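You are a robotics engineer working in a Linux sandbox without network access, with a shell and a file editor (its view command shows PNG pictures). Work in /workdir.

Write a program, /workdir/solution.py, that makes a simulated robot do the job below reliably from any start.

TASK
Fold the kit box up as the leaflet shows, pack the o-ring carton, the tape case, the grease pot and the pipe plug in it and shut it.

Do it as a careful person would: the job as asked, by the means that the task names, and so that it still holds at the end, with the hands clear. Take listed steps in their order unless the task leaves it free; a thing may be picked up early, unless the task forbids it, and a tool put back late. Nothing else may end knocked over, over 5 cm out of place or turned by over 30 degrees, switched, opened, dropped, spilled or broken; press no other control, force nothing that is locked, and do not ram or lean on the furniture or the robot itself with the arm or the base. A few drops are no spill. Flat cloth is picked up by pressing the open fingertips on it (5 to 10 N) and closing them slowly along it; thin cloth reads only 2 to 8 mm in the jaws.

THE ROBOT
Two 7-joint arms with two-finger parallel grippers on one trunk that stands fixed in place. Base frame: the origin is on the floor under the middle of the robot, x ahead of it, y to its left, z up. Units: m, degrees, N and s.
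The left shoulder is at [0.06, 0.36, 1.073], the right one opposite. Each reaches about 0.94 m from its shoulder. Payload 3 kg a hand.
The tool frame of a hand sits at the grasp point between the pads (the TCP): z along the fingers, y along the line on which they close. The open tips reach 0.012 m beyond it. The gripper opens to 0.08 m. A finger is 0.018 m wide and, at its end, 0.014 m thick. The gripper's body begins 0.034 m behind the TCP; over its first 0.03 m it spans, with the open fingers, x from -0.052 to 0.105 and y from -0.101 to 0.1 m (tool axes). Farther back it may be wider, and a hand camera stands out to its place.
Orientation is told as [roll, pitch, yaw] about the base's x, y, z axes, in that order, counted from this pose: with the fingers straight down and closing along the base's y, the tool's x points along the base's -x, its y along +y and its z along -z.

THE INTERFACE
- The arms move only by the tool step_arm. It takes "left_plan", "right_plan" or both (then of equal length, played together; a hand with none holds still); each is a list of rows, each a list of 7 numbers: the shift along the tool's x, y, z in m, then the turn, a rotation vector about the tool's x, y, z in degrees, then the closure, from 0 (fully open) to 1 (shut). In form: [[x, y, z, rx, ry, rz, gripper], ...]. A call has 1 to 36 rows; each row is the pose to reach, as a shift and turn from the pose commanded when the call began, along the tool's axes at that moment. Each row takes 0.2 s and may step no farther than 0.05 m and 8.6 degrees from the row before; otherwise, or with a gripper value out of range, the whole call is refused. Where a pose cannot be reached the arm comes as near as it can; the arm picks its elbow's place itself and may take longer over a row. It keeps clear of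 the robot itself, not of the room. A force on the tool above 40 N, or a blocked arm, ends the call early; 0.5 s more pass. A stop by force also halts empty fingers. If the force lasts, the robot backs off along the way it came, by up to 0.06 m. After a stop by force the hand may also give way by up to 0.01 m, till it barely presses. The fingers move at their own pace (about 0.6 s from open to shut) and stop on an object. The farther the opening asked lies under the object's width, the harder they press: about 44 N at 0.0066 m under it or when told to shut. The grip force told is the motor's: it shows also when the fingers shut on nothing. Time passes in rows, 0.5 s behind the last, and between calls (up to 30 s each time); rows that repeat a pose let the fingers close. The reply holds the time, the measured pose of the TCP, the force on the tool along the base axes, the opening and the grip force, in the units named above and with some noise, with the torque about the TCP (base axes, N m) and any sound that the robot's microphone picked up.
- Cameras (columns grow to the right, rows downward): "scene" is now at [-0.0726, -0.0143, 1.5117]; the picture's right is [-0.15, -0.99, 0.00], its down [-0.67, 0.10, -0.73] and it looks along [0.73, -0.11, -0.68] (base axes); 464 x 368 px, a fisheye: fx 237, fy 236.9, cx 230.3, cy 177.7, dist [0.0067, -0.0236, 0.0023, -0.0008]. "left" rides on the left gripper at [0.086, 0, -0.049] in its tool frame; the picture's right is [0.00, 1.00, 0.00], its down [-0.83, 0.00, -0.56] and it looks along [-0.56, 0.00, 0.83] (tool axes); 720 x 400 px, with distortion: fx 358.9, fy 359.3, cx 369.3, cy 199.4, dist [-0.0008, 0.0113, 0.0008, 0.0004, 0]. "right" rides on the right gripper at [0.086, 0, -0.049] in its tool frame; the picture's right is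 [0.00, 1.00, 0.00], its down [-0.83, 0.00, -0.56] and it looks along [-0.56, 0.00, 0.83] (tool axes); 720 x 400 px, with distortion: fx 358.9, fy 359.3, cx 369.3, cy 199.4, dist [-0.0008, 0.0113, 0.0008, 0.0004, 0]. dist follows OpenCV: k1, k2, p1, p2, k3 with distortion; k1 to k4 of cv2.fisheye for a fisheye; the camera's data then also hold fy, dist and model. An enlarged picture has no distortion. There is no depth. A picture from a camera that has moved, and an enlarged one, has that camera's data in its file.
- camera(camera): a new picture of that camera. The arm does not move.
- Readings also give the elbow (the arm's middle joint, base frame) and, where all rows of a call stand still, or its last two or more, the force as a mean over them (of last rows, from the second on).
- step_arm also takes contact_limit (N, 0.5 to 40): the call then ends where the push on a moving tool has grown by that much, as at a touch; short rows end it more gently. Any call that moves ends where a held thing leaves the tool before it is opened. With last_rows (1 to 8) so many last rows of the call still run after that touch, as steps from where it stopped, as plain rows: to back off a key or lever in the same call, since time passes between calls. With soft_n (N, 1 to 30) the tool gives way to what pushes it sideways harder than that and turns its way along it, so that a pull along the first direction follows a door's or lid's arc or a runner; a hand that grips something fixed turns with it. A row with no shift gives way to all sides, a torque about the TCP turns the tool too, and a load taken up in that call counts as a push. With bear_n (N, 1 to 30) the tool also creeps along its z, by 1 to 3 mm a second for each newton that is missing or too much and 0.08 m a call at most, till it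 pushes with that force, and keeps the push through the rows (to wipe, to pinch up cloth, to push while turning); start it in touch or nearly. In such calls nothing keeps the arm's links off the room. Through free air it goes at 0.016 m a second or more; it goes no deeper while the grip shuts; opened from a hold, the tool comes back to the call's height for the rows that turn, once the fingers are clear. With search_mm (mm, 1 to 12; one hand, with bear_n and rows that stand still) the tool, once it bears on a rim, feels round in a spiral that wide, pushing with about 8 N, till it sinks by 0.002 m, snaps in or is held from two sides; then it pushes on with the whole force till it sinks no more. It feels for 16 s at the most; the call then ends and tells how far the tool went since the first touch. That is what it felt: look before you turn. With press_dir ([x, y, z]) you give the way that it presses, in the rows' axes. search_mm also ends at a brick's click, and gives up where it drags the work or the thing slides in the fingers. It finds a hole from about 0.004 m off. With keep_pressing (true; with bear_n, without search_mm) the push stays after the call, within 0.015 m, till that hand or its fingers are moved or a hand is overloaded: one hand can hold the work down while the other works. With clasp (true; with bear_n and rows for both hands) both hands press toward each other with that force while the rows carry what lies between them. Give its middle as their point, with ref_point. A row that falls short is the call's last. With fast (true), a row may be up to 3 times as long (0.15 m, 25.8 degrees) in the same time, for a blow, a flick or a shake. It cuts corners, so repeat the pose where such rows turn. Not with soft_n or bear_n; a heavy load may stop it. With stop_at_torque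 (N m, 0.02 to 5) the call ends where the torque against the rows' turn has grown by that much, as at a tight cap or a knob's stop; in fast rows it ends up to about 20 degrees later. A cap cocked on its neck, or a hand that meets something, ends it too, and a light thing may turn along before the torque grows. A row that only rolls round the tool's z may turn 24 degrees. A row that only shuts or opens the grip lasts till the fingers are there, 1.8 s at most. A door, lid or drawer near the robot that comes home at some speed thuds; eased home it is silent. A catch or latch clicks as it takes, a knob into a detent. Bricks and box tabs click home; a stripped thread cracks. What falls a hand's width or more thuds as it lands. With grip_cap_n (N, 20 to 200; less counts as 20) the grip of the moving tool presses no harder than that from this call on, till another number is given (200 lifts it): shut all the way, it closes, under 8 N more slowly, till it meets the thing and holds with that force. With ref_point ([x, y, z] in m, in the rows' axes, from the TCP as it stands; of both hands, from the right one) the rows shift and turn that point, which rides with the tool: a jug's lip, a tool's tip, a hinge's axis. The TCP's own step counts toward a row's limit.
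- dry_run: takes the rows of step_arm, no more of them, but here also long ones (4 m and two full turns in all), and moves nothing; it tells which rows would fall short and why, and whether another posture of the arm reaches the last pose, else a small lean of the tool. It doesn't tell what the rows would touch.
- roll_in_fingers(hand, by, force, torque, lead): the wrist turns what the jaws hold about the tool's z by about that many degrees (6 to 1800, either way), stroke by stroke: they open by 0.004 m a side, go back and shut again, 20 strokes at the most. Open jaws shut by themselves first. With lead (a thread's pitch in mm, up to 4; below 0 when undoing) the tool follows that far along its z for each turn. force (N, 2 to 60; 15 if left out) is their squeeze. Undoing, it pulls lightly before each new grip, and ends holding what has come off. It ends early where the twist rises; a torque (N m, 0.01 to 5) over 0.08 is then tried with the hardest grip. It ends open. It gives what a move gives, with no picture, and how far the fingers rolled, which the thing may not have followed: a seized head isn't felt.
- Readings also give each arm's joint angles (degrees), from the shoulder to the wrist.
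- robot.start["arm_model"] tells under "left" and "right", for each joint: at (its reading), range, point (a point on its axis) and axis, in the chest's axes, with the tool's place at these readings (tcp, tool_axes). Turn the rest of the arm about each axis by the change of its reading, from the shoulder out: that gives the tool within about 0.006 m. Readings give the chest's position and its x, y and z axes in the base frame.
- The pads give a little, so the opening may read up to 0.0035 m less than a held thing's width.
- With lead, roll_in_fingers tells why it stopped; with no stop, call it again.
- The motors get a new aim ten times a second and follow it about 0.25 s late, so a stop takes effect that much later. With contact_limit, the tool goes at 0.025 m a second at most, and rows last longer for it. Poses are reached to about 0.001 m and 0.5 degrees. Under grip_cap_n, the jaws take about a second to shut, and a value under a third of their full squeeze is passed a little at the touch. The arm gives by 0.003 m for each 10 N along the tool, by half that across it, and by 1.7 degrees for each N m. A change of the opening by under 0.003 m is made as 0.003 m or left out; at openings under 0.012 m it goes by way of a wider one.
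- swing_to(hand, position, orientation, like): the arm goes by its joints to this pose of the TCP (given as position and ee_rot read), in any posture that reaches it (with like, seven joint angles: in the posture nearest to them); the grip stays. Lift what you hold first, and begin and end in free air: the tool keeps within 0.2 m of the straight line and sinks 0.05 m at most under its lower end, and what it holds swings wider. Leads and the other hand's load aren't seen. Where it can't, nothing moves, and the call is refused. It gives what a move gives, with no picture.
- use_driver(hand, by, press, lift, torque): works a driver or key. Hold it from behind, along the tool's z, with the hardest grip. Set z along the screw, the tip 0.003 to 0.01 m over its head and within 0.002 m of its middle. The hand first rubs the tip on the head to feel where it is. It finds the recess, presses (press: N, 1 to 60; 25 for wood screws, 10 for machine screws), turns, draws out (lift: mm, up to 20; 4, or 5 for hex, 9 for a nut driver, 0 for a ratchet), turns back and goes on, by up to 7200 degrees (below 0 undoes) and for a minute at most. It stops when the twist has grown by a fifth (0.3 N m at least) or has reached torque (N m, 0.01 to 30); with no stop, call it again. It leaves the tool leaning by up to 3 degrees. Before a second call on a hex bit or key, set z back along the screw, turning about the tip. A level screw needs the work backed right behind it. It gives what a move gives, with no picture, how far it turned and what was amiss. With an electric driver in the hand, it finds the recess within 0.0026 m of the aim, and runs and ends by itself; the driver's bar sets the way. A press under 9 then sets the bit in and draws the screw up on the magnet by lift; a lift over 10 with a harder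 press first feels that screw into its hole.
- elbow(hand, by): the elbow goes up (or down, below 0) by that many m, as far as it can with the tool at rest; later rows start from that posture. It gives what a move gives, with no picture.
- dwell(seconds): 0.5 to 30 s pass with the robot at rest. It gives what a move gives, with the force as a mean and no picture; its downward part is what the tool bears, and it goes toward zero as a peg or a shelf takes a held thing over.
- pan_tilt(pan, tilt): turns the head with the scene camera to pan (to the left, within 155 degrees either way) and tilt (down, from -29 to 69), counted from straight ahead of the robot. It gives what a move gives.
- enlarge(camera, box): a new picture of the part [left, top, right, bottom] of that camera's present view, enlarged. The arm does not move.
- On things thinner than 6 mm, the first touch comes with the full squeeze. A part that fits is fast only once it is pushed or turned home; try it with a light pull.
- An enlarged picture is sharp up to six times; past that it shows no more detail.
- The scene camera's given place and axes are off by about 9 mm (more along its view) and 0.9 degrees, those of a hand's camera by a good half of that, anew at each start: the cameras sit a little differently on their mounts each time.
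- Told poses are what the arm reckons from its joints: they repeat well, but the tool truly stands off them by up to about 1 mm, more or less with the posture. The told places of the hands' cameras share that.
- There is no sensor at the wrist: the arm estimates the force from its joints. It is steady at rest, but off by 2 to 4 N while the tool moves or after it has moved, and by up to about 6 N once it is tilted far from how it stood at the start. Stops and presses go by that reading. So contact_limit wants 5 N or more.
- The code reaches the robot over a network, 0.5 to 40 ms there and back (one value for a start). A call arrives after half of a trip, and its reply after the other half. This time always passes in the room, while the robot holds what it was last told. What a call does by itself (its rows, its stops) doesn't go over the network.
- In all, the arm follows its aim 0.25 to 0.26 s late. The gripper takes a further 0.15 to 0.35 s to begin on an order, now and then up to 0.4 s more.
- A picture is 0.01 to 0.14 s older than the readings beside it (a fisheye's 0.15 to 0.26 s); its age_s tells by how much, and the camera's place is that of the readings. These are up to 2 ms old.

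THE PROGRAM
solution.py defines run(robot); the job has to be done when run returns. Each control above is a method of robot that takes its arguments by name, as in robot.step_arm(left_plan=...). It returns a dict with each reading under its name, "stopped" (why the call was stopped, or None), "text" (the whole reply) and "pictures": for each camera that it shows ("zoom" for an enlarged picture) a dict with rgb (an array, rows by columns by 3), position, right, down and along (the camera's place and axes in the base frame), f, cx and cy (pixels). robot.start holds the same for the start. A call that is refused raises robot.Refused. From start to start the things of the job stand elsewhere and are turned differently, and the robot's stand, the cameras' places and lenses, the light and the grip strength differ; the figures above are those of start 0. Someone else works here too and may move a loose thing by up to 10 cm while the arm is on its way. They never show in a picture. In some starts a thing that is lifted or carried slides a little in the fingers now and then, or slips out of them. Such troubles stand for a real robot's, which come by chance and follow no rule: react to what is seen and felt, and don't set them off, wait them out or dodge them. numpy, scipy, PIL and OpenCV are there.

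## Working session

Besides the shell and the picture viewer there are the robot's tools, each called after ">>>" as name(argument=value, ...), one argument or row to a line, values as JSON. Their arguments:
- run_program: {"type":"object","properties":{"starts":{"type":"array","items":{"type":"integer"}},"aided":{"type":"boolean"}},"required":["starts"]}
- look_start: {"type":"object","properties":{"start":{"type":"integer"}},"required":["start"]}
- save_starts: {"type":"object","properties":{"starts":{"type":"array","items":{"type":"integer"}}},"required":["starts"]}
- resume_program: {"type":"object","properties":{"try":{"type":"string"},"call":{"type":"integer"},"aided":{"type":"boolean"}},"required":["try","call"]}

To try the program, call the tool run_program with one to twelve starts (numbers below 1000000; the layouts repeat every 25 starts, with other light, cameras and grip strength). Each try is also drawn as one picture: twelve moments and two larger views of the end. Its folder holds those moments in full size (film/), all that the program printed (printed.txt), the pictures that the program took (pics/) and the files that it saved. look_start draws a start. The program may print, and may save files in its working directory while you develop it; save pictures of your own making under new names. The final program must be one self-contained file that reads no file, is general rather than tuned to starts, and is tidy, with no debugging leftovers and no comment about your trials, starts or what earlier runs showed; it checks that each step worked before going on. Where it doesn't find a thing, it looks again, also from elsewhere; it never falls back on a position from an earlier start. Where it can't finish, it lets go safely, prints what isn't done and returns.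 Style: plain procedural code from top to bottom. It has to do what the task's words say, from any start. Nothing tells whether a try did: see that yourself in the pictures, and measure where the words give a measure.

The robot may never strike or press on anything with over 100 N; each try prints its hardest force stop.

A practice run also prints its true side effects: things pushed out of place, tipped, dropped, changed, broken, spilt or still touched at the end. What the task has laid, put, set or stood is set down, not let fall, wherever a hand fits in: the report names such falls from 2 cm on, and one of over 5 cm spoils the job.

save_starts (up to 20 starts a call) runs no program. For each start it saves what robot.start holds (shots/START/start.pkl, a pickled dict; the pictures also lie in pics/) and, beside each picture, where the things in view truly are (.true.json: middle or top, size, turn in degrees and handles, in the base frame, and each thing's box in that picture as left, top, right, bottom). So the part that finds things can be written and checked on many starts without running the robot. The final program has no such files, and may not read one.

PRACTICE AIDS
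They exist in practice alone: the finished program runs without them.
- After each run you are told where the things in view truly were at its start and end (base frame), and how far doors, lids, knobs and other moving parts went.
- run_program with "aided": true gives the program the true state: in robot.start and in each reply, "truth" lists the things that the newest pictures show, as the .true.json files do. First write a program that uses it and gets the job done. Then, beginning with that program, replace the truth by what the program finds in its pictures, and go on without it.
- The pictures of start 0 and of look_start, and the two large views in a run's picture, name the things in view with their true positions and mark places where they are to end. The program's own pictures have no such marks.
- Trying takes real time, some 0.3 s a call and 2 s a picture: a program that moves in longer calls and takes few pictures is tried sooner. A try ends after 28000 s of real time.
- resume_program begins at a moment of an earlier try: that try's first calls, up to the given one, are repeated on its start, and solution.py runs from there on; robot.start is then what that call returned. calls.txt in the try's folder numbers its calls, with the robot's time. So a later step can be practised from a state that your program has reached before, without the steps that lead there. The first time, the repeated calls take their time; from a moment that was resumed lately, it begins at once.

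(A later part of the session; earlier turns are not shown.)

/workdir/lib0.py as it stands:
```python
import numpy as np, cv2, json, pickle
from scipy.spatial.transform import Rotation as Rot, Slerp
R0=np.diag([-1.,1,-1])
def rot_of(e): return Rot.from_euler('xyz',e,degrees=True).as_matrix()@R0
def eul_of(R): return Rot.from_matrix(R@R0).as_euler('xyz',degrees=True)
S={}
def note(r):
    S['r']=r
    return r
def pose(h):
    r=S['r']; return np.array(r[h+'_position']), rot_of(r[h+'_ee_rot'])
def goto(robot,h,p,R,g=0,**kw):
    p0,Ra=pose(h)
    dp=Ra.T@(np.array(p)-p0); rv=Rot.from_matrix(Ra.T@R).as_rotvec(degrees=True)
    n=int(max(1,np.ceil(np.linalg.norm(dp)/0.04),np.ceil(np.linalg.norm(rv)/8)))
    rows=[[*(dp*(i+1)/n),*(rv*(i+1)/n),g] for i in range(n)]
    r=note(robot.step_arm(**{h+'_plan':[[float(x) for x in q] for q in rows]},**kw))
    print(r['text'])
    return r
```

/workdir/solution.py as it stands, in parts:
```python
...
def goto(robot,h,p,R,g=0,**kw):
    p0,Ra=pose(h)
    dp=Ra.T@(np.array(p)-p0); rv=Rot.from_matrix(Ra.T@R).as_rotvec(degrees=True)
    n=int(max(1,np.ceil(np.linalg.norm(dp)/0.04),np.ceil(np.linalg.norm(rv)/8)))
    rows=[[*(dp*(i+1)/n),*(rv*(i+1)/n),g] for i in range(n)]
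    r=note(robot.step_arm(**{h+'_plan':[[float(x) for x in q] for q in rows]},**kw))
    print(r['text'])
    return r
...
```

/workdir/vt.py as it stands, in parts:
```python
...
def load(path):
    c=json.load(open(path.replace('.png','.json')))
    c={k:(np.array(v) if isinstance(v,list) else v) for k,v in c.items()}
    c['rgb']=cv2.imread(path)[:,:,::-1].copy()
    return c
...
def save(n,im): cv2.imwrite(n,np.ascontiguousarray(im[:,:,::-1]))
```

View /workdir/v/leaf.png

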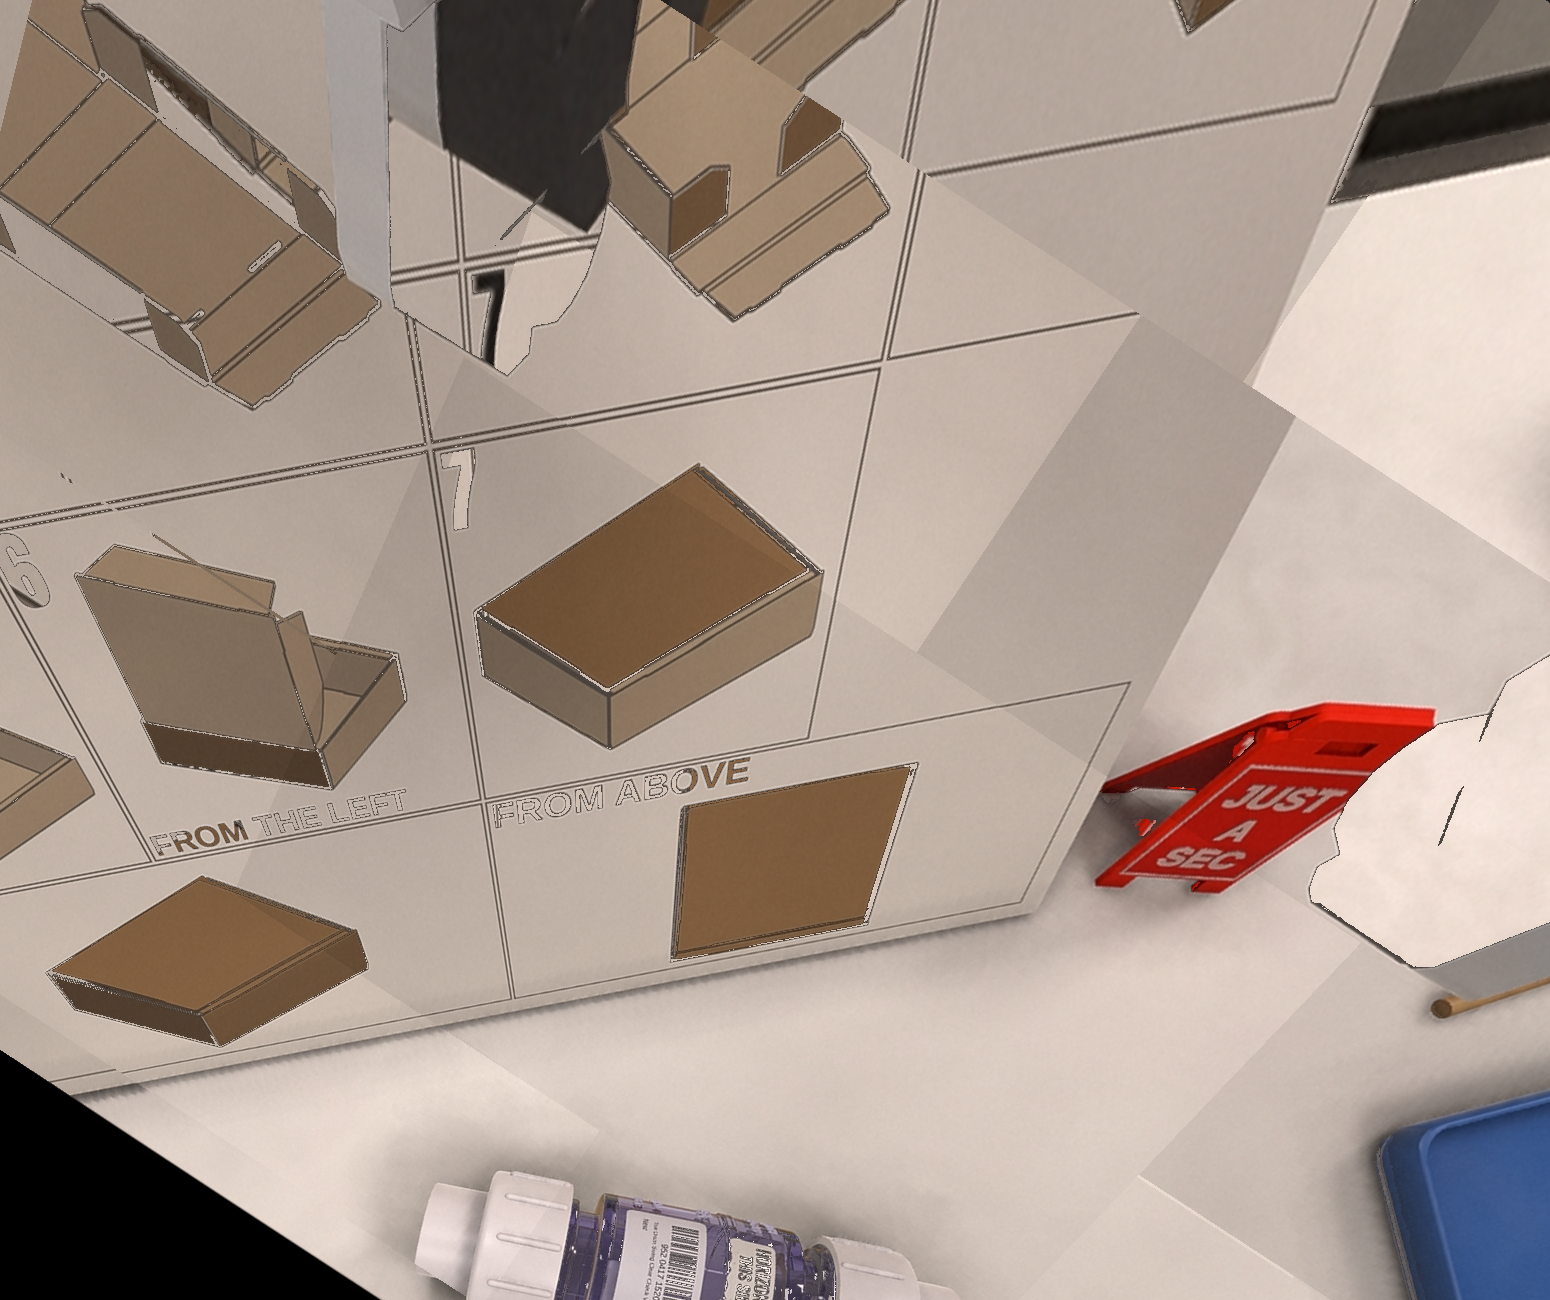

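View /workdir/v/blank.png

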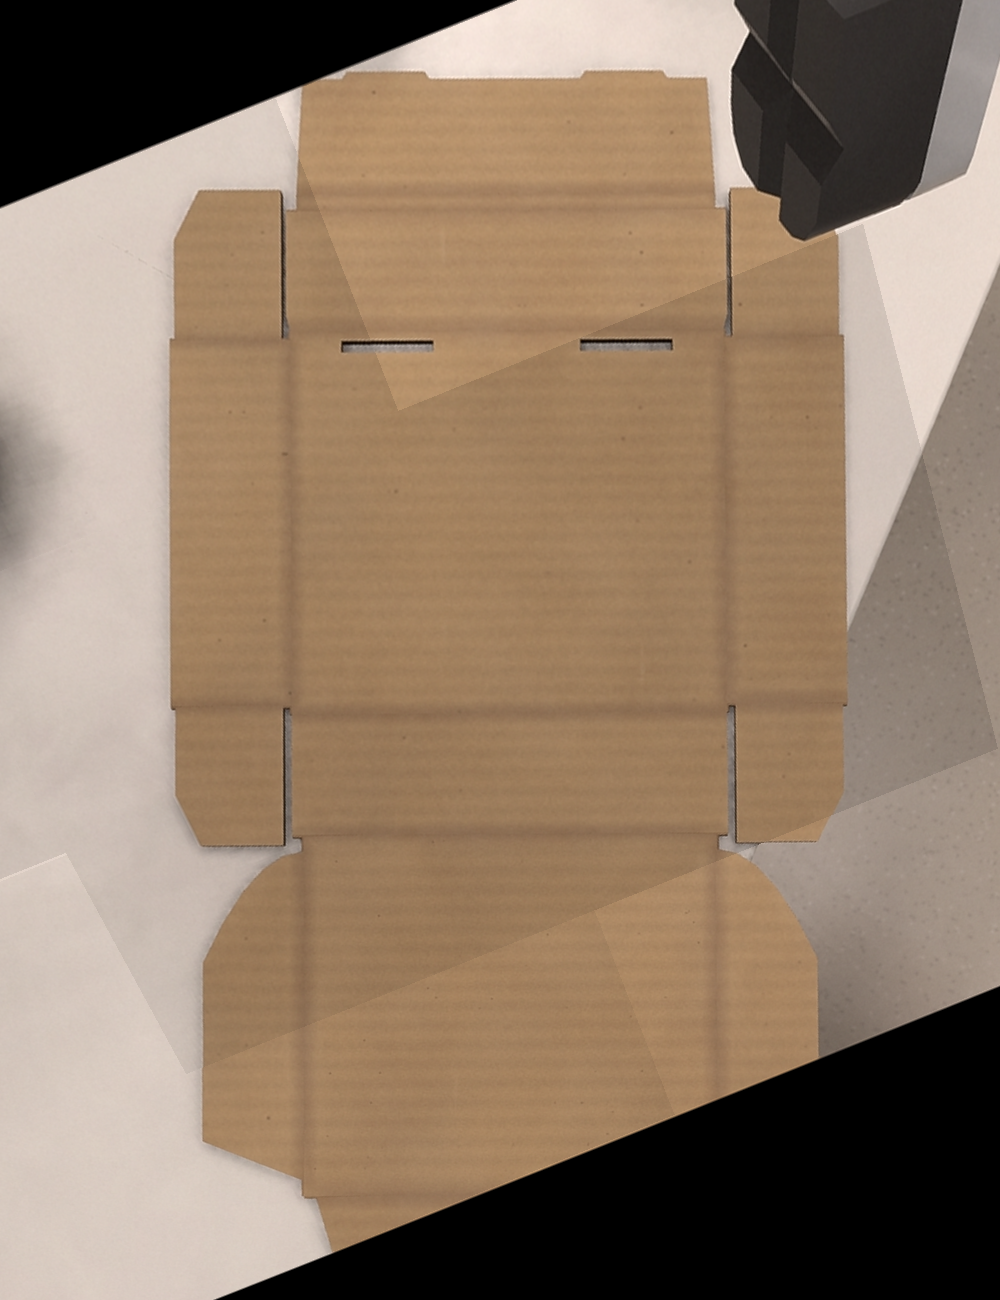

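```bash
cd /workdir; cat lib0.py > solution.py; cat >> solution.py <<'EOF'
def run(robot):
    note(robot.start)
    r=goto(robot,'left',[0.62,0.17,1.12],rot_of([0,-25,42]))
    r=robot.camera(camera='left')
    for b in ([120,0,360,134],[360,0,600,134],[120,133,360,267],[360,133,600,267],[120,266,360,400],[360,266,600,400]):
        robot.enlarge(camera='left',box=b)
    r=goto(robot,'left',[0.62,0.17,1.15],rot_of([0,-5,42]))
    r=robot.camera(camera='left')
    r=goto(robot,'left',[0.45,0.0,1.15],rot_of([0,20,0]))
    r=robot.camera(camera='left')
    for b in ([0,0,360,200],[360,0,720,200],[0,200,360,400],[360,200,720,400],[180,100,540,300]):
        robot.enlarge(camera='left',box=b)
EOF
```

```text
(no output)
```

>>> run_program(
  starts=[0],
)

```text
start 0: the program ran to its end; ended at 5 s after 17 calls; force stops 0; side effects: none; picture: runs/004_start0/film.png
truly, at the start (base frame, m): kit box middle [0.645, -0.037, 0.761], turned 68.0 degrees; o-ring carton middle [0.872, -0.244, 0.775], turned -32.0 degrees; kit box inside top [0.644, -0.036, 0.763], turned 68.0 degrees; tape case middle [0.95, -0.295, 0.774], turned -32.0 degrees; grease pot middle [0.828, -0.316, 0.775], turned -32.0 degrees; pipe plug middle [0.907, -0.365, 0.775], turned -17.0 degrees; kit box lid flap middle [0.379, 0.07, 0.761], turned to 0.0 degrees (shut 90.0, open 0.0); kit box lid middle [0.463, 0.036, 0.761], turned to -0.0 degrees (shut 90.0, open 0.0); kit box left lid wing middle [0.423, -0.056, 0.761], turned to 0.0 degrees (shut 90.0, open 0.0); kit box right lid wing middle [0.498, 0.13, 0.761], turned to 0.0 degrees (shut 90.0, open 0.0); kit box back wall middle [0.552, 0.001, 0.761], turned to 0.0 degrees (shut 90.0, open 0.0); kit box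 left back ear middle [0.511, -0.102, 0.761], turned to 0.0 degrees (shut 90.0, open 0.0); kit box right back ear middle [0.594, 0.103, 0.761], turned to -0.0 degrees (shut 90.0, open 0.0); kit box left side middle [0.604, -0.14, 0.761], turned to -0.0 degrees (shut 90.0, open 0.0); kit box right side middle [0.687, 0.066, 0.761], turned to -0.0 degrees (shut 90.0, open 0.0); kit box left front ear middle [0.699, -0.178, 0.761], turned to 0.0 degrees (shut 90.0, open 0.0)
truly, at the end (base frame, m): kit box middle [0.645, -0.037, 0.761], turned 68.0 degrees; o-ring carton middle [0.872, -0.244, 0.775], turned -32.0 degrees; kit box inside top [0.644, -0.036, 0.763], turned 68.0 degrees; tape case middle [0.95, -0.295, 0.774], turned -32.0 degrees; grease pot middle [0.828, -0.316, 0.775], turned -32.0 degrees; pipe plug middle [0.907, -0.365, 0.775], turned -17.0 degrees; kit box lid middle [0.463, 0.036, 0.761], turned to -0.0 degrees (shut 90.0, open 0.0); kit box left lid wing middle [0.423, -0.056, 0.761], turned to 0.0 degrees (shut 90.0, open 0.0); kit box left back ear middle [0.511, -0.102, 0.761], turned to 0.0 degrees (shut 90.0, open 0.0); kit box lid flap middle [0.379, 0.07, 0.761], turned to 0.0 degrees (shut 90.0, open 0.0); kit box back wall middle [0.552, 0.001, 0.761], turned to 0.0 degrees (shut 90.0, open 0.0); kit box left side middle [0.604, -0.14, 0.761], turned to -0.0 degrees (shut 90.0, open 0.0); kit box right lid wing middle [0.498, 0.13, 0.761], turned to 0.0 degrees (shut 90.0, open 0.0); kit box right back ear middle [0.594, 0.103, 0.761], turned to -0.0 degrees (shut 90.0, open 0.0); kit box left front ear middle [0.699, -0.178, 0.761], turned to 0.0 degrees (shut 90.0, open 0.0)
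truly, parts that move: kit box lid flap turns from 90 (shut) to 0 (open) degrees: 0 at the start, 0 to 0 on the way, 0 at the end; kit box lid turns from 90 (shut) to 0 (open) degrees: -0 at the start, -0 to -0 on the way, -0 at the end; kit box left lid wing turns from 90 (shut) to 0 (open) degrees: 0 at the start, 0 to 0 on the way, 0 at the end; kit box right lid wing turns from 90 (shut) to 0 (open) degrees: 0 at the start, 0 to 0 on the way, 0 at the end; kit box back wall turns from 90 (shut) to 0 (open) degrees: 0 at the start, 0 to 0 on the way, 0 at the end; kit box left back ear turns from 90 (shut) to 0 (open) degrees: 0 at the start, 0 to 0 on the way, 0 at the end; kit box right back ear turns from 90 (shut) to 0 (open) degrees: -0 at the start, -0 to -0 on the way, -0 at the end; kit box left side turns from 90 (shut) to 0 (open) degrees: -0 at the start, -0 to -0 on the way, -0 at the end
t: 2.1
left_position: [0.6204, 0.17, 1.1194]
left_ee_rot: [0.1, -25.0, 42.0]
left_contact_force: [-0.2, 0.8, -2.0]
left_moment: [-0.29, -0.29, -0.04]
left_grip_width: 0.08
left_finger_force: 0.0
left_joint angles: [17.3, 0.7, 7.1, 114.4, -27.4, 57.7, 79.8]
left_elbow: [0.1389, 0.3251, 1.388]
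right_position: [0.4146, -0.3705, 1.0364]
right_ee_rot: [-0.2, -0.3, 0.1]
right_contact_force: [-0.4, -0.2, -0.2]
right_moment: [-0.02, -0.07, 0.02]
right_grip_width: 0.08
right_finger_force: 0.1
right_joint angles: [-1.9, -32.6, 0.3, 155.8, 0.0, 56.6, -1.8]
right_elbow: [-0.0409, -0.356, 1.384]
left joints allow a turn about the tool's z of: [280.0, -30.0]
chest position: [0.0002, 0.0, 1.073]
chest axes: [[1.0, 0.0, -0.0001], [0.0, 1.0, 0.0], [0.0001, 0.0, 1.0]]
head pan, tilt: [-8.8, 42.7]
t: 3.3
left_position: [0.6197, 0.1691, 1.1501]
left_ee_rot: [0.1, -4.9, 41.6]
left_contact_force: [-0.9, 0.2, 0.0]
left_moment: [-0.07, -0.35, -0.14]
left_grip_width: 0.08
left_finger_force: 0.1
left_joint angles: [14.8, 3.9, 5.5, 102.6, -5.0, 71.4, 63.4]
left_elbow: [0.1582, 0.3261, 1.383]
right_position: [0.4145, -0.3704, 1.0364]
right_ee_rot: [-0.2, -0.3, 0.1]
right_contact_force: [-0.9, -0.2, -1.6]
right_moment: [-0.03, -0.17, -0.04]
right_grip_width: 0.08
right_finger_force: 0.1
right_joint angles: [-1.9, -32.6, 0.3, 155.8, 0.0, 56.6, -1.8]
right_elbow: [-0.0409, -0.356, 1.384]
left joints allow a turn about the tool's z of: [270.0, -50.0]
chest position: [0.0001, -0.0001, 1.073]
chest axes: [[1.0, 0.0001, 0.0], [-0.0001, 1.0, 0.0001], [0.0, -0.0001, 1.0]]
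head pan, tilt: [-8.8, 42.7]
t: 5.2
left_position: [0.4499, -0.0003, 1.1507]
left_ee_rot: [-0.1, 19.7, 0.0]
left_contact_force: [-1.2, 1.5, 0.8]
left_moment: [0.24, -0.15, 0.16]
left_grip_width: 0.08
left_finger_force: 0.2
left_joint angles: [23.1, 4.6, 15.6, 99.6, 11.0, 91.5, 37.6]
left_elbow: [0.1471, 0.299, 1.3819]
right_position: [0.4144, -0.3702, 1.0365]
right_ee_rot: [-0.2, -0.3, 0.1]
right_contact_force: [0.1, -0.8, -3.0]
right_moment: [0.09, 0.0, -0.09]
right_grip_width: 0.08
right_finger_force: 0.1
right_joint angles: [-1.9, -32.7, 0.3, 155.8, 0.0, 56.6, -1.8]
right_elbow: [-0.0409, -0.356, 1.384]
left joints allow a turn about the tool's z of: [240.0, -80.0]
chest position: [-0.0, 0.0001, 1.073]
chest axes: [[1.0, 0.0, 0.0001], [0.0, 1.0, -0.0001], [-0.0001, 0.0001, 1.0]]
head pan, tilt: [-8.8, 42.7]
```

```bash
cd /workdir; ls runs/004_start0/pics/*.png; python3 -c "
from vt import *
D='runs/004_start0/pics/'
z=[load(D+f'00{i}_zoom.png')['rgb'][:398,:710] for i in range(3,9)]
im=np.vstack([np.hstack(z[i:i+2]) for i in (0,2,4)])[::-1,::-1]
save('v/leaf.png',im)
save('v/a.png',np.vstack([load(D+'002_left.png')['rgb'][::-1,::-1],load(D+'010_left.png')['rgb'][::-1,::-1]]))
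"
```

```text
runs/004_start0/pics/000_left.png
runs/004_start0/pics/000_right.png
runs/004_start0/pics/000_scene.png
runs/004_start0/pics/002_left.png
runs/004_start0/pics/003_zoom.png
runs/004_start0/pics/004_zoom.png
runs/004_start0/pics/005_zoom.png
runs/004_start0/pics/006_zoom.png
runs/004_start0/pics/007_zoom.png
runs/004_start0/pics/008_zoom.png
runs/004_start0/pics/010_left.png
runs/004_start0/pics/013_left.png
runs/004_start0/pics/014_zoom.png
runs/004_start0/pics/015_zoom.png
runs/004_start0/pics/016_zoom.png
runs/004_start0/pics/017_zoom.png
runs/004_start0/pics/018_zoom.png
```

View /workdir/v/leaf.png

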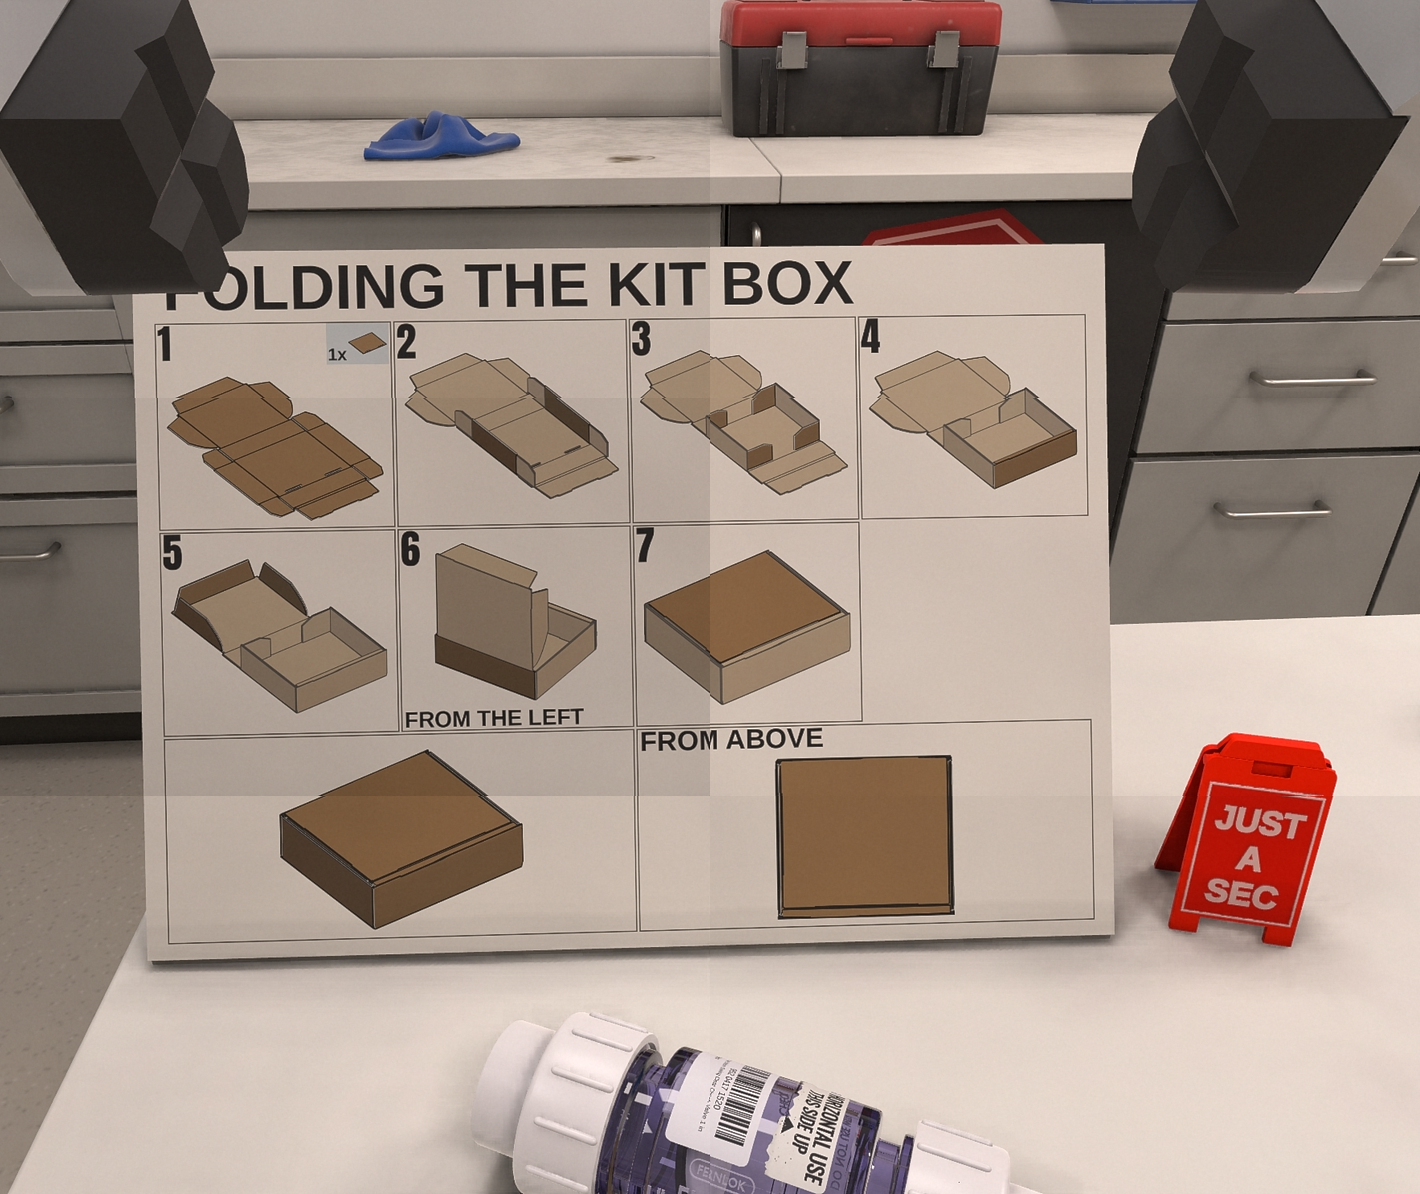

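View /workdir/v/a.png

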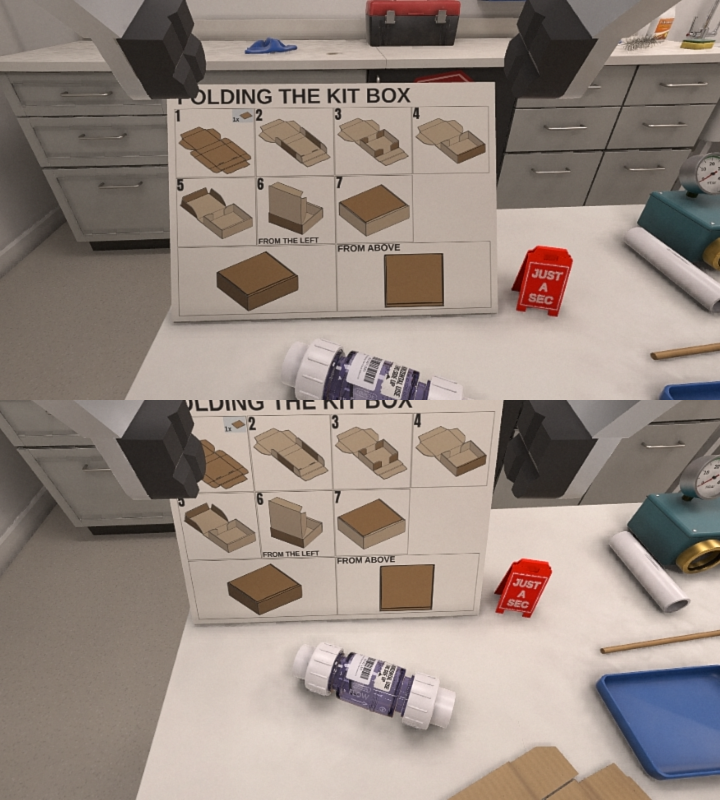

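```bash
cd /workdir
cat > dev.py <<'EOF'
import numpy as np, cv2, json, pickle
from scipy.spatial.transform import Rotation as Rot
R0=np.diag([-1.,1,-1])
S={'cmd':{}, 'grip':{'left':0.,'right':0.}}
LOG=open('log.txt','w')
np.set_printoptions(precision=1,suppress=True,linewidth=200)
def log(*a):
    print(*a,file=LOG); LOG.flush()
def rot_of(e): return Rot.from_euler('xyz',e,degrees=True).as_matrix()@R0
def eul_of(R): return Rot.from_matrix(R@R0).as_euler('xyz',degrees=True)
def rz(a): return Rot.from_euler('z',a,degrees=True).as_matrix()
def ori(yaw,lu=0,lv=0):
    return Rot.from_rotvec([-lv,lu,0],degrees=True).as_matrix()@rz(yaw)@R0
def measured(h):
    r=S['r']; return np.array(r[h+'_position'])*1000, rot_of(r[h+'_ee_rot'])
def to_base(p,R):
    o,B=S['box']; Rb=B@R
    return o+B@np.array(p,float)-12*Rb[:,2],Rb
def to_box(p,R):
    o,B=S['box']
    return B.T@(p+12*R[:,2]-o),B.T@R
def tip(h): return to_box(*measured(h))[0]
def cmd(h): return to_box(*S['cmd'][h])
def force(h): return S['box'][1].T@np.array(S['r'][h+'_contact_force'])
def truth():
    return {t['name'].replace('kit box ',''):t for t in S['r'].get('truth',[])}
def short(n): return ''.join(w[0] for w in n.split()).upper() if ' ' in n else n
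def state(tag=''):
    r=S['r']; T=truth(); s=f"#{S.get('n',0)} {tag} t={r['t']:.0f}"
    for h in S.get('last',('left','right')):
        s+=f" {h[0].upper()}{tip(h)} F{force(h)} g{r[h+'_grip_width']*1000:.0f}"
    s+=' | '+' '.join(f"{short(n)}={t['now']:.0f}" for n,t in sorted(T.items()) if 'now' in t and abs(t['now'])>0.6)
    if 'kit box' in T:
        o,B=S['box'];k=T['kit box']
        s+=f" box{B.T@(np.array(k['centre'])*1000-o)} y{k['yaw']:.0f} t{k['tilt']}"
    if r['stopped']: s+=' STOP '+str(r['stopped'])
    for l in r['text'].split('\n'):
        if not l.startswith(('t:','left_','right_','chest','head','left joints allow','right joints allow')): s+=' !'+l
    log(s)
def begin(robot):
    S['robot']=robot; S['r']=robot.start
    for h in ('left','right'):
        S['cmd'][h]=measured(h); S['grip'][h]=1-robot.start[h+'_grip_width']/0.08
        S['grip'][h]=min(1,max(0,S['grip'][h]))
def box_from_truth():
    T=truth(); k=T['kit box']
    a=k['yaw']-90
    if 'lid flap' in T and abs(T['back wall']['now'])<1:
        d=np.array(k['centre'])-np.array(T['lid flap']['pivot']); a=np.degrees(np.arctan2(d[1],d[0]))
    S['box']=(np.array([k['centre'][0]*1000,k['centre'][1]*1000,760.]),rz(a))
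    log('box',S['box'][0],a)
def call(name,**kw):
    r=getattr(S['robot'],name)(**kw); S['n']=S.get('n',0)+1
    if 't' in r: S['r']=r
    elif 'truth' in r: S['r']=dict(S['r'],truth=r['truth'])
    return r
def go(left=None,right=None,speed=40,turn=8,hold=0,tag='',**kw):
    """waypoints: (tip, R[, grip]) in the box frame; both lists of equal length"""
    plans={h:(w if isinstance(w,list) else [w]) for h,w in (('left',left),('right',right)) if w is not None}
    S['last']=tuple(plans)
    cur={h:(*S['cmd'][h],S['grip'][h]) for h in plans}; rows={h:[] for h in plans}
    for i in range(len(next(iter(plans.values())))):
        nxt={};n=1
        for h in plans:
            w=plans[h][i]; p,R=to_base(w[0],w[1] if len(w)>1 and w[1] is not None else S['box'][1].T@cur[h][1]); g=w[2] if len(w)>2 else cur[h][2]
            nxt[h]=(p,R,g)
            n=max(n,np.linalg.norm(p-cur[h][0])/speed,np.degrees(Rot.from_matrix(cur[h][1].T@R).magnitude())/turn)
        n=int(np.ceil(n-1e-6))
        for h in plans:
            p0,Ra,_=cur[h];p,R,g=nxt[h]; rv=Rot.from_matrix(Ra.T@R).as_rotvec()
            t0=p0+12*Ra[:,2];t1=p+12*R[:,2]
            for k in range(1,n+1):
                Rk=Ra@Rot.from_rotvec(rv*k/n).as_matrix()
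                rows[h].append((t0+(t1-t0)*k/n-12*Rk[:,2],Rk,g))
        cur=nxt
    for h in plans: rows[h]+=[rows[h][-1]]*hold
    N=len(next(iter(rows.values())))
    i=0
    while i<N:
        args={}; m=min(36,N-i)
        for h in plans:
            p0,Ra=S['cmd'][h]
            for j in range(m):
                if np.degrees(Rot.from_matrix(Ra.T@rows[h][i+j][1]).magnitude())>150: m=j;break
        for h in plans:
            p0,Ra=S['cmd'][h]
            args[h+'_plan']=[[*map(float,Ra.T@(p-p0)/1000),*map(float,Rot.from_matrix(Ra.T@R).as_rotvec(degrees=True)),float(g)] for p,R,g in rows[h][i:i+m]]
        r=call('step_arm',**args,**kw)
        bad=r['stopped'] or 'out of reach' in r['text'] or 'bear_n' in kw or 'soft_n' in kw
        for h in plans:
            S['cmd'][h]=measured(h) if bad else rows[h][i+m-1][:2]
            S['grip'][h]=rows[h][i+m-1][2]
        i+=m
        if r['stopped']: break
    state(tag)
    return r
def project(c,P):
    P=np.asarray(P,float); d=P-c['position']
    x=d@c['right'];y=d@c['down'];z=d@c['along']
    fy=c.get('fy',c['f']); k=c.get('dist')
    if c.get('model')=='fisheye':
        r=np.hypot(x,y); th=np.arctan2(r,z); t2=th*th
        td=th*(1+k[0]*t2+k[1]*t2**2+k[2]*t2**3+k[3]*t2**4)
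        u=td*x/np.maximum(r,1e-9); v=td*y/np.maximum(r,1e-9)
    else:
        z=np.where(z>1e-3,z,1e-3); u=x/z; v=y/z
    return np.stack([c['f']*u+c['cx'],fy*v+c['cy']],-1)
SNAPS=[]
def snap(cam='scene',at=(0,0,20),half=45,tag=''):
    if cam=='scene':
        c=S.get('scene') or S['robot'].start['pictures'].get('scene') or call('camera',camera='scene')['pictures']['scene']
        S['scene']=c
        o,B=S['box']; x,y=project(c,(o+B@np.array(at,float))/1000)
        im=call('enlarge',camera='scene',box=[int(x-half),int(y-half*.8),int(x+half),int(y+half*.8)])['pictures']['zoom']['rgb']
    else: im=call('camera',camera=cam)['pictures'][cam]['rgb'][::-1,::-1]
    im=np.ascontiguousarray(im[:,:,::-1]); s=min(500/im.shape[1],380/im.shape[0]); im=cv2.resize(im,None,fx=s,fy=s,interpolation=cv2.INTER_AREA)
    t=np.zeros((380,500,3),np.uint8); t[:im.shape[0],:im.shape[1]]=im
    cv2.putText(t,f"{S['n']} {tag}",(4,18),0,.6,(0,0,255),2); SNAPS.append(t)
    L=SNAPS+[t*0]*(-len(SNAPS)%3)
    cv2.imwrite('snaps.png',np.vstack([np.hstack(L[i:i+3]) for i in range(0,len(L),3)]))
EOF
cat > mk.sh <<'EOF'
#!/bin/bash
cat dev.py "$@" > solution.py; python3 -m py_compile solution.py
EOF
chmod +x mk.sh
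cat > last.sh <<'EOF'
#!/bin/bash
d=$(ls -d runs/* | sort | tail -1); echo $d; f=$(find $d -name log.txt); cat $f; s=$(find $d -name snaps.png); [ -n "$s" ] && cp $s v/snaps.png; tail -5 $d/printed.txt
EOF
chmod +x last.sh
cat > e1.py <<'EOF'
def run(robot):
    begin(robot); box_from_truth()
    L=ori(0,-15,20); R=ori(90)
    go(left=((-10,40,150),L,1),right=((0,-155,150),R,1),tag='above')
    go(left=((-10,40,15),L,1),right=((0,-155,15),R,1),hold=3)
    for z in (8,6,4,2,0,-2):
        go(left=((-10,40,z+2),L,1),right=((0,-152,z),R,1),hold=3,tag=f'z{z}')
    snap();snap('right');snap('left')
    go(left=((-10,40,-1),L,1),right=((0,-152,0),R,1),hold=3)
    for v in (-148,-146,-145,-144,-143,-142):
        go(right=((0,v,0),R,1),hold=3,tag=f'v{v}')
    snap('right')
    for a in (5,10,20,30,45,60):
        t=np.radians(a)
        go(right=((0,-86.5-9-46.5*np.cos(t),46.5*np.sin(t)),R,1),speed=3,hold=3,tag=f'a{a}')
        if a in (10,30): snap('right')
    snap()
    go(right=((0,-160,60),R,1),speed=10,hold=3,tag='away')
    snap()
EOF
./mk.sh e1.py
```

```text
(no output)
```

>>> run_program(
  starts=[15],
  aided=true,
)

```text
start 15: the program ran to its end; ended at 36 s after 30 calls; force stops 0; side effects: kit box is still touched; picture: runs/005_start15/film.png
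truly, at the start (base frame, m): kit box middle [0.621, -0.054, 0.761], turned 53.0 degrees; o-ring carton middle [0.851, -0.284, 0.775], turned -46.0 degrees; kit box inside top [0.62, -0.053, 0.763], turned 53.0 degrees; tape case middle [0.915, -0.352, 0.774], turned -46.0 degrees; grease pot middle [0.791, -0.343, 0.775], turned -46.0 degrees; pipe plug middle [0.856, -0.41, 0.775], turned -31.0 degrees; kit box back wall middle [0.54, 0.006, 0.761], turned to 0.0 degrees (shut 90.0, open 0.0); kit box right side middle [0.687, 0.035, 0.761], turned to -0.0 degrees (shut 90.0, open 0.0); kit box right back ear middle [0.606, 0.095, 0.761], turned to -0.0 degrees (shut 90.0, open 0.0); outlet tailpiece middle [0.753, 0.084, 0.791], turned -159.0 degrees; outlet union nut middle [0.746, 0.101, 0.791], turned 21.0 degrees; clear check valve middle [0.724, 0.158, 0.791], turned 21.0 degrees; kit box front wall middle [0.702, -0.114, 0.761], turned to 0.0 degrees (shut 90.0, open 0.0); kit box lid middle [0.463, 0.063, 0.761], turned to -0.0 degrees (shut 90.0, open 0.0); kit box right lid wing middle [0.521, 0.145, 0.761], turned to 0.0 degrees (shut 90.0, open 0.0); kit box right front ear middle [0.769, -0.026, 0.761], turned to 0.0 degrees (shut 90.0, open 0.0)
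truly, at the end (base frame, m): kit box middle [0.622, -0.054, 0.761], turned 53.0 degrees; kit box inside top [0.621, -0.053, 0.763], turned 53.0 degrees; grease pot middle [0.791, -0.343, 0.775], turned -46.0 degrees; kit box right side middle [0.688, 0.035, 0.761], turned to 0.0 degrees (shut 90.0, open 0.0); kit box left side middle [0.556, -0.143, 0.762], turned to 0.8 degrees (shut 90.0, open 0.0); kit box back wall middle [0.541, 0.006, 0.761], turned to 0.0 degrees (shut 90.0, open 0.0); kit box right back ear middle [0.608, 0.094, 0.761], turned to 0.0 degrees (shut 90.0, open 0.0); kit box front wall middle [0.703, -0.114, 0.762], turned to 0.0 degrees (shut 90.0, open 0.0); kit box left back ear middle [0.476, -0.083, 0.762], turned to 0.0 degrees (shut 90.0, open 0.0); kit box left front ear middle [0.639, -0.204, 0.762], turned to 0.0 degrees (shut 90.0, open 0.0); kit box wall top middle [0.725, -0.131, 0.762], turned to -0.0 degrees (shut 90.0, open 0.0); kit box inner wall middle [0.747, -0.147, 0.762], turned to -0.0 degrees (shut 90.0, open 0.0); clear check valve middle [0.724, 0.158, 0.791], turned 21.0 degrees; kit box lid middle [0.465, 0.063, 0.762], turned to -0.0 degrees (shut 90.0, open 0.0); kit box right lid wing middle [0.522, 0.145, 0.761], turned to 0.0 degrees (shut 90.0, open 0.0); kit box left lid wing middle [0.402, -0.016, 0.762], turned to -0.0 degrees (shut 90.0, open 0.0)
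truly, parts that move: kit box back wall turns from 90 (shut) to 0 (open) degrees: 0 at the start, 0 to 0 on the way, 0 at the end; kit box right side turns from 90 (shut) to 0 (open) degrees: -0 at the start, -0 to -0 on the way, 0 at the end; kit box right back ear turns from 90 (shut) to 0 (open) degrees: -0 at the start, -0 to -0 on the way, 0 at the end; kit box front wall turns from 90 (shut) to 0 (open) degrees: 0 at the start, 0 to 0 on the way, 0 at the end; kit box lid turns from 90 (shut) to 0 (open) degrees: -0 at the start, -0 to -0 on the way, -0 at the end; kit box right lid wing turns from 90 (shut) to 0 (open) degrees: 0 at the start, 0 to 0 on the way, 0 at the end; kit box right front ear turns from 90 (shut) to 0 (open) degrees: 0 at the start, 0 to 0 on the way, 0 at the end; kit box left side turns from 90 (shut) to 0 (open) degrees: -0 at the start, -0 to 0.8 on the way, 0.8 at the end
```

```bash
cd /workdir; ./last.sh
```

```text
runs/005_start15
box [621. -54. 760.] -37.0
#1 above t=3 L[ -9.7  39.7 150.1] F[-1.1  1.5  2.5] g0 R[   0.7 -156.1  150.2] F[-0.6  0.8 -3.2] g0 |  box[0. 0. 1.] y53 t0
#2  t=5 L[-9.9 39.4 15.3] F[-1.   2.3  0.7] g0 R[   0.2 -154.4   15.3] F[-0.8  0.  -1.1] g0 |  box[0. 0. 1.] y53 t0
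#3 z8 t=7 L[-10.4  39.4   9.7] F[-1.4  2.9  1.3] g0 R[   0.  -152.1    8.1] F[-0.1  1.5 -2.9] g0 |  box[0. 0. 1.] y53 t0
#4 z6 t=8 L[-10.1  39.7   9.2] F[-2.3  3.8  4.2] g0 R[  -0.1 -152.     6. ] F[ 0.1  0.8 -2.5] g0 |  box[0. 0. 1.] y53 t0
#5 z4 t=9 L[-10.2  39.6   8.6] F[-3.6  3.4  6.6] g0 R[  -0.1 -152.3    4.6] F[-0.8  1.1 -1.6] g0 |  box[0. 0. 1.] y53 t0
#6 z2 t=11 L[-10.   39.5   8. ] F[-4.7  3.2  9.1] g0 R[  -0.1 -152.     2.5] F[-1.2  1.2 -1.1] g0 |  box[0. 0. 1.] y53 t0
#7 z0 t=12 L[-9.4 39.8  7.3] F[-5.9  3.3 11.7] g0 R[  -0.6 -152.3    0.7] F[-0.9  0.8 -1. ] g0 |  box[0.8 0.6 1. ] y53 t0
#8 z-2 t=13 L[-9.1 39.9  6.9] F[-6.1  3.8 14.3] g0 R[  -0.4 -152.1    0.5] F[-1.4 -0.3  3.3] g0 |  box[0.8 0.6 1. ] y53 t0
#12  t=15 L[-9.1 39.9  6.8] F[-3.9  2.7 15.7] g0 R[  -0.4 -152.1    0.5] F[-0.2  1.1  1.6] g0 |  box[0.8 0.6 1. ] y53 t0
#13 v-148 t=16 R[  -0.  -147.8    0.5] F[-2.2 -0.1  0.2] g0 |  box[0.8 0.6 1. ] y53 t0
#14 v-146 t=17 R[   0.2 -145.6    0.3] F[-1.7  0.3  0. ] g0 |  box[0.8 0.6 1. ] y53 t0
#15 v-145 t=19 R[   0.2 -145.6    0.3] F[-1.5  0.9  0.3] g0 |  box[0.8 0.6 1. ] y53 t0
#16 v-144 t=20 R[  -0.5 -144.3    0.6] F[-1.5  0.3 -0.8] g0 |  box[0.8 0.6 1. ] y53 t0
#17 v-143 t=21 R[   0.1 -142.8    0.6] F[-2.5 -0.1 -0.1] g0 |  box[0.8 0.6 1. ] y53 t0
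#18 v-142 t=23 R[   0.3 -142.7    0.4] F[-3.5 -2.5  1.4] g0 |  box[0.8 0.6 1. ] y53 t0
#20 a5 t=24 R[  -0.1 -142.7    3.8] F[-2.  -2.9 -1.3] g0 | LS=1 box[0.8 0.6 1. ] y53 t0
#21 a10 t=26 R[  -0.2 -141.6    8. ] F[-0.1  0.8 -0.6] g0 | LS=1 box[0.8 0.6 1. ] y53 t0
#23 a20 t=28 R[  -0.3 -139.3   16.3] F[-0.9  0.3 -0.7] g0 | LS=1 box[0.8 0.6 1. ] y53 t0
#24 a30 t=29 R[   0.2 -135.9   23.2] F[-0.5  0.7 -2. ] g0 | LS=1 box[0.8 0.6 1. ] y53 t0
#26 a45 t=32 R[  -0.2 -128.6   32.8] F[ 0.   0.3 -0.4] g0 | LS=1 box[0.8 0.6 1. ] y53 t0
#27 a60 t=34 R[   0.3 -118.9   40.5] F[-0.8  0.2 -0.5] g0 | LS=1 box[0.8 0.6 1. ] y53 t0
#29 away t=36 R[  -0.3 -160.1   60.1] F[-0.  -0.3 -1.7] g0 | LS=1 box[0.8 0.6 1. ] y53 t0
```

View /workdir/v/snaps.png

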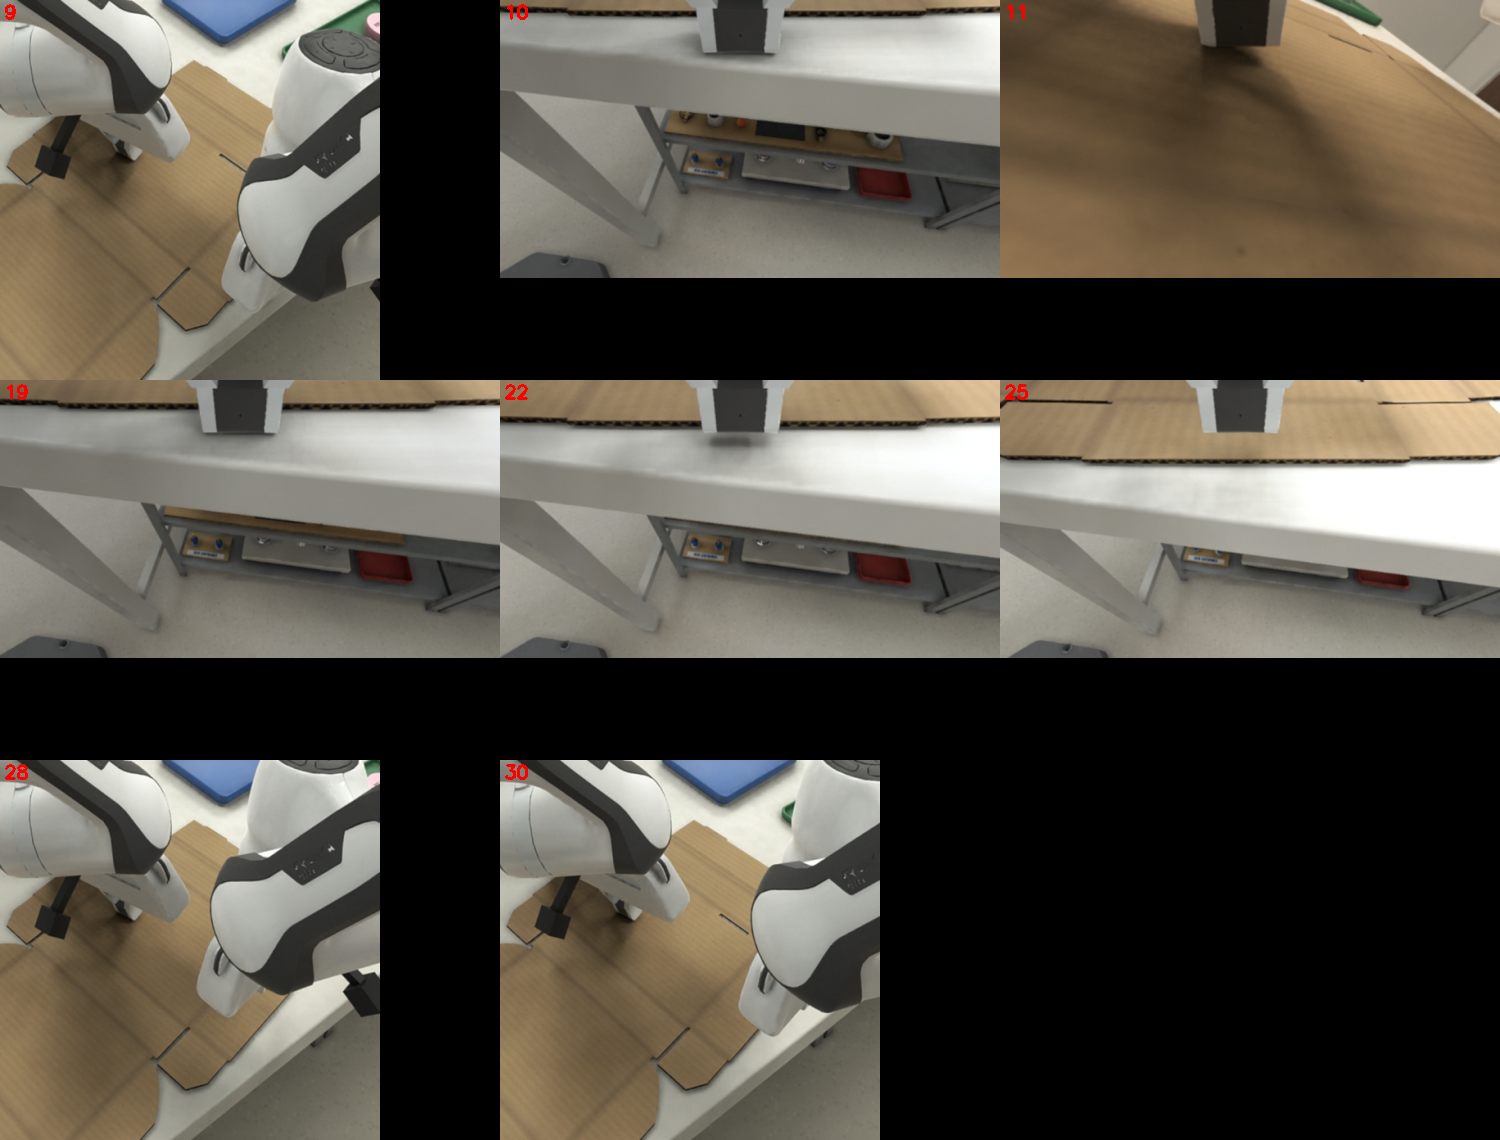

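```bash
cd /workdir; python3 - <<'EOF'
s=open('dev.py').read()
s=s.replace("""    state(tag)
    return r
def project""","""    state(tag)
    return r
def keep():
    d={'cmd':{h:[x.tolist() for x in S['cmd'][h]] for h in S['cmd']},'grip':S['grip'],'box':[x.tolist() for x in S['box']],'n':S.get('n',0)}
    with open('states.txt','a') as f: f.write(json.dumps(d)+'\\n')
def project""")
s=s.replace("""    log(s)
def begin""","""    log(s); keep()
def begin""")
s=s.replace("""def box_from_truth""","""    if RESUME:
        S['cmd']={h:tuple(np.array(x) for x in v) for h,v in RESUME['cmd'].items()}; S['grip']=RESUME['grip']; S['box']=tuple(np.array(x) for x in RESUME['box']); S['n']=RESUME['n']
def box_from_truth""")
s=s.replace("S['robot'].start['pictures'].get('scene')","S['robot'].start.get('pictures',{}).get('scene')")
open('dev.py','w').write(s)
EOF
cat > mk.sh <<'EOF'
#!/bin/bash
# mk.sh file [run call]
python3 - "$@" <<'PY'
import sys,json,glob
res=None
if len(sys.argv)>2:
    f=glob.glob(f'runs/{sys.argv[2]}*/**/states.txt',recursive=True)[0]; n=int(sys.argv[3])
    res=[d for d in map(json.loads,open(f)) if d['n']<=n][-1]; res['n']=n
open('solution.py','w').write(f'RESUME={res!r}\n'+open('dev.py').read()+open('steps.py').read()+open(sys.argv[1]).read())
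PY
python3 -m py_compile solution.py
EOF
touch steps.py
cat > e1.py <<'EOF'
def run(robot):
    begin(robot); box_from_truth()
    L=ori(0,-10,10); R=ori(90)
    go(left=((-10,40,150),L,1),right=((0,-155,150),R,1),tag='above')
    go(left=((-10,40,15),L,1),right=((0,-155,15),R,1),hold=3)
    go(left=((-10,40,-3),L,1),right=((0,-152,-0.5),R,1),speed=4,hold=3)
    snap('right')
    for v in (-143,-141,-139.5):
        go(right=((0,v,-0.5),R,1),hold=3,tag=f'v{v}')
    for a in (3,6,10,15,20,30,45,60):
        t=np.radians(a)
        go(right=((0,-86.5-9-44*np.cos(t),-.5+46*np.sin(t)),R,1),speed=3,hold=3,tag=f'a{a}')
        if a in (10,30): snap('right')
    snap()
    go(right=((0,-160,60),R,1),speed=10,hold=3,tag='away')
    snap()
EOF
./mk.sh e1.py
```

```text
(no output)
```

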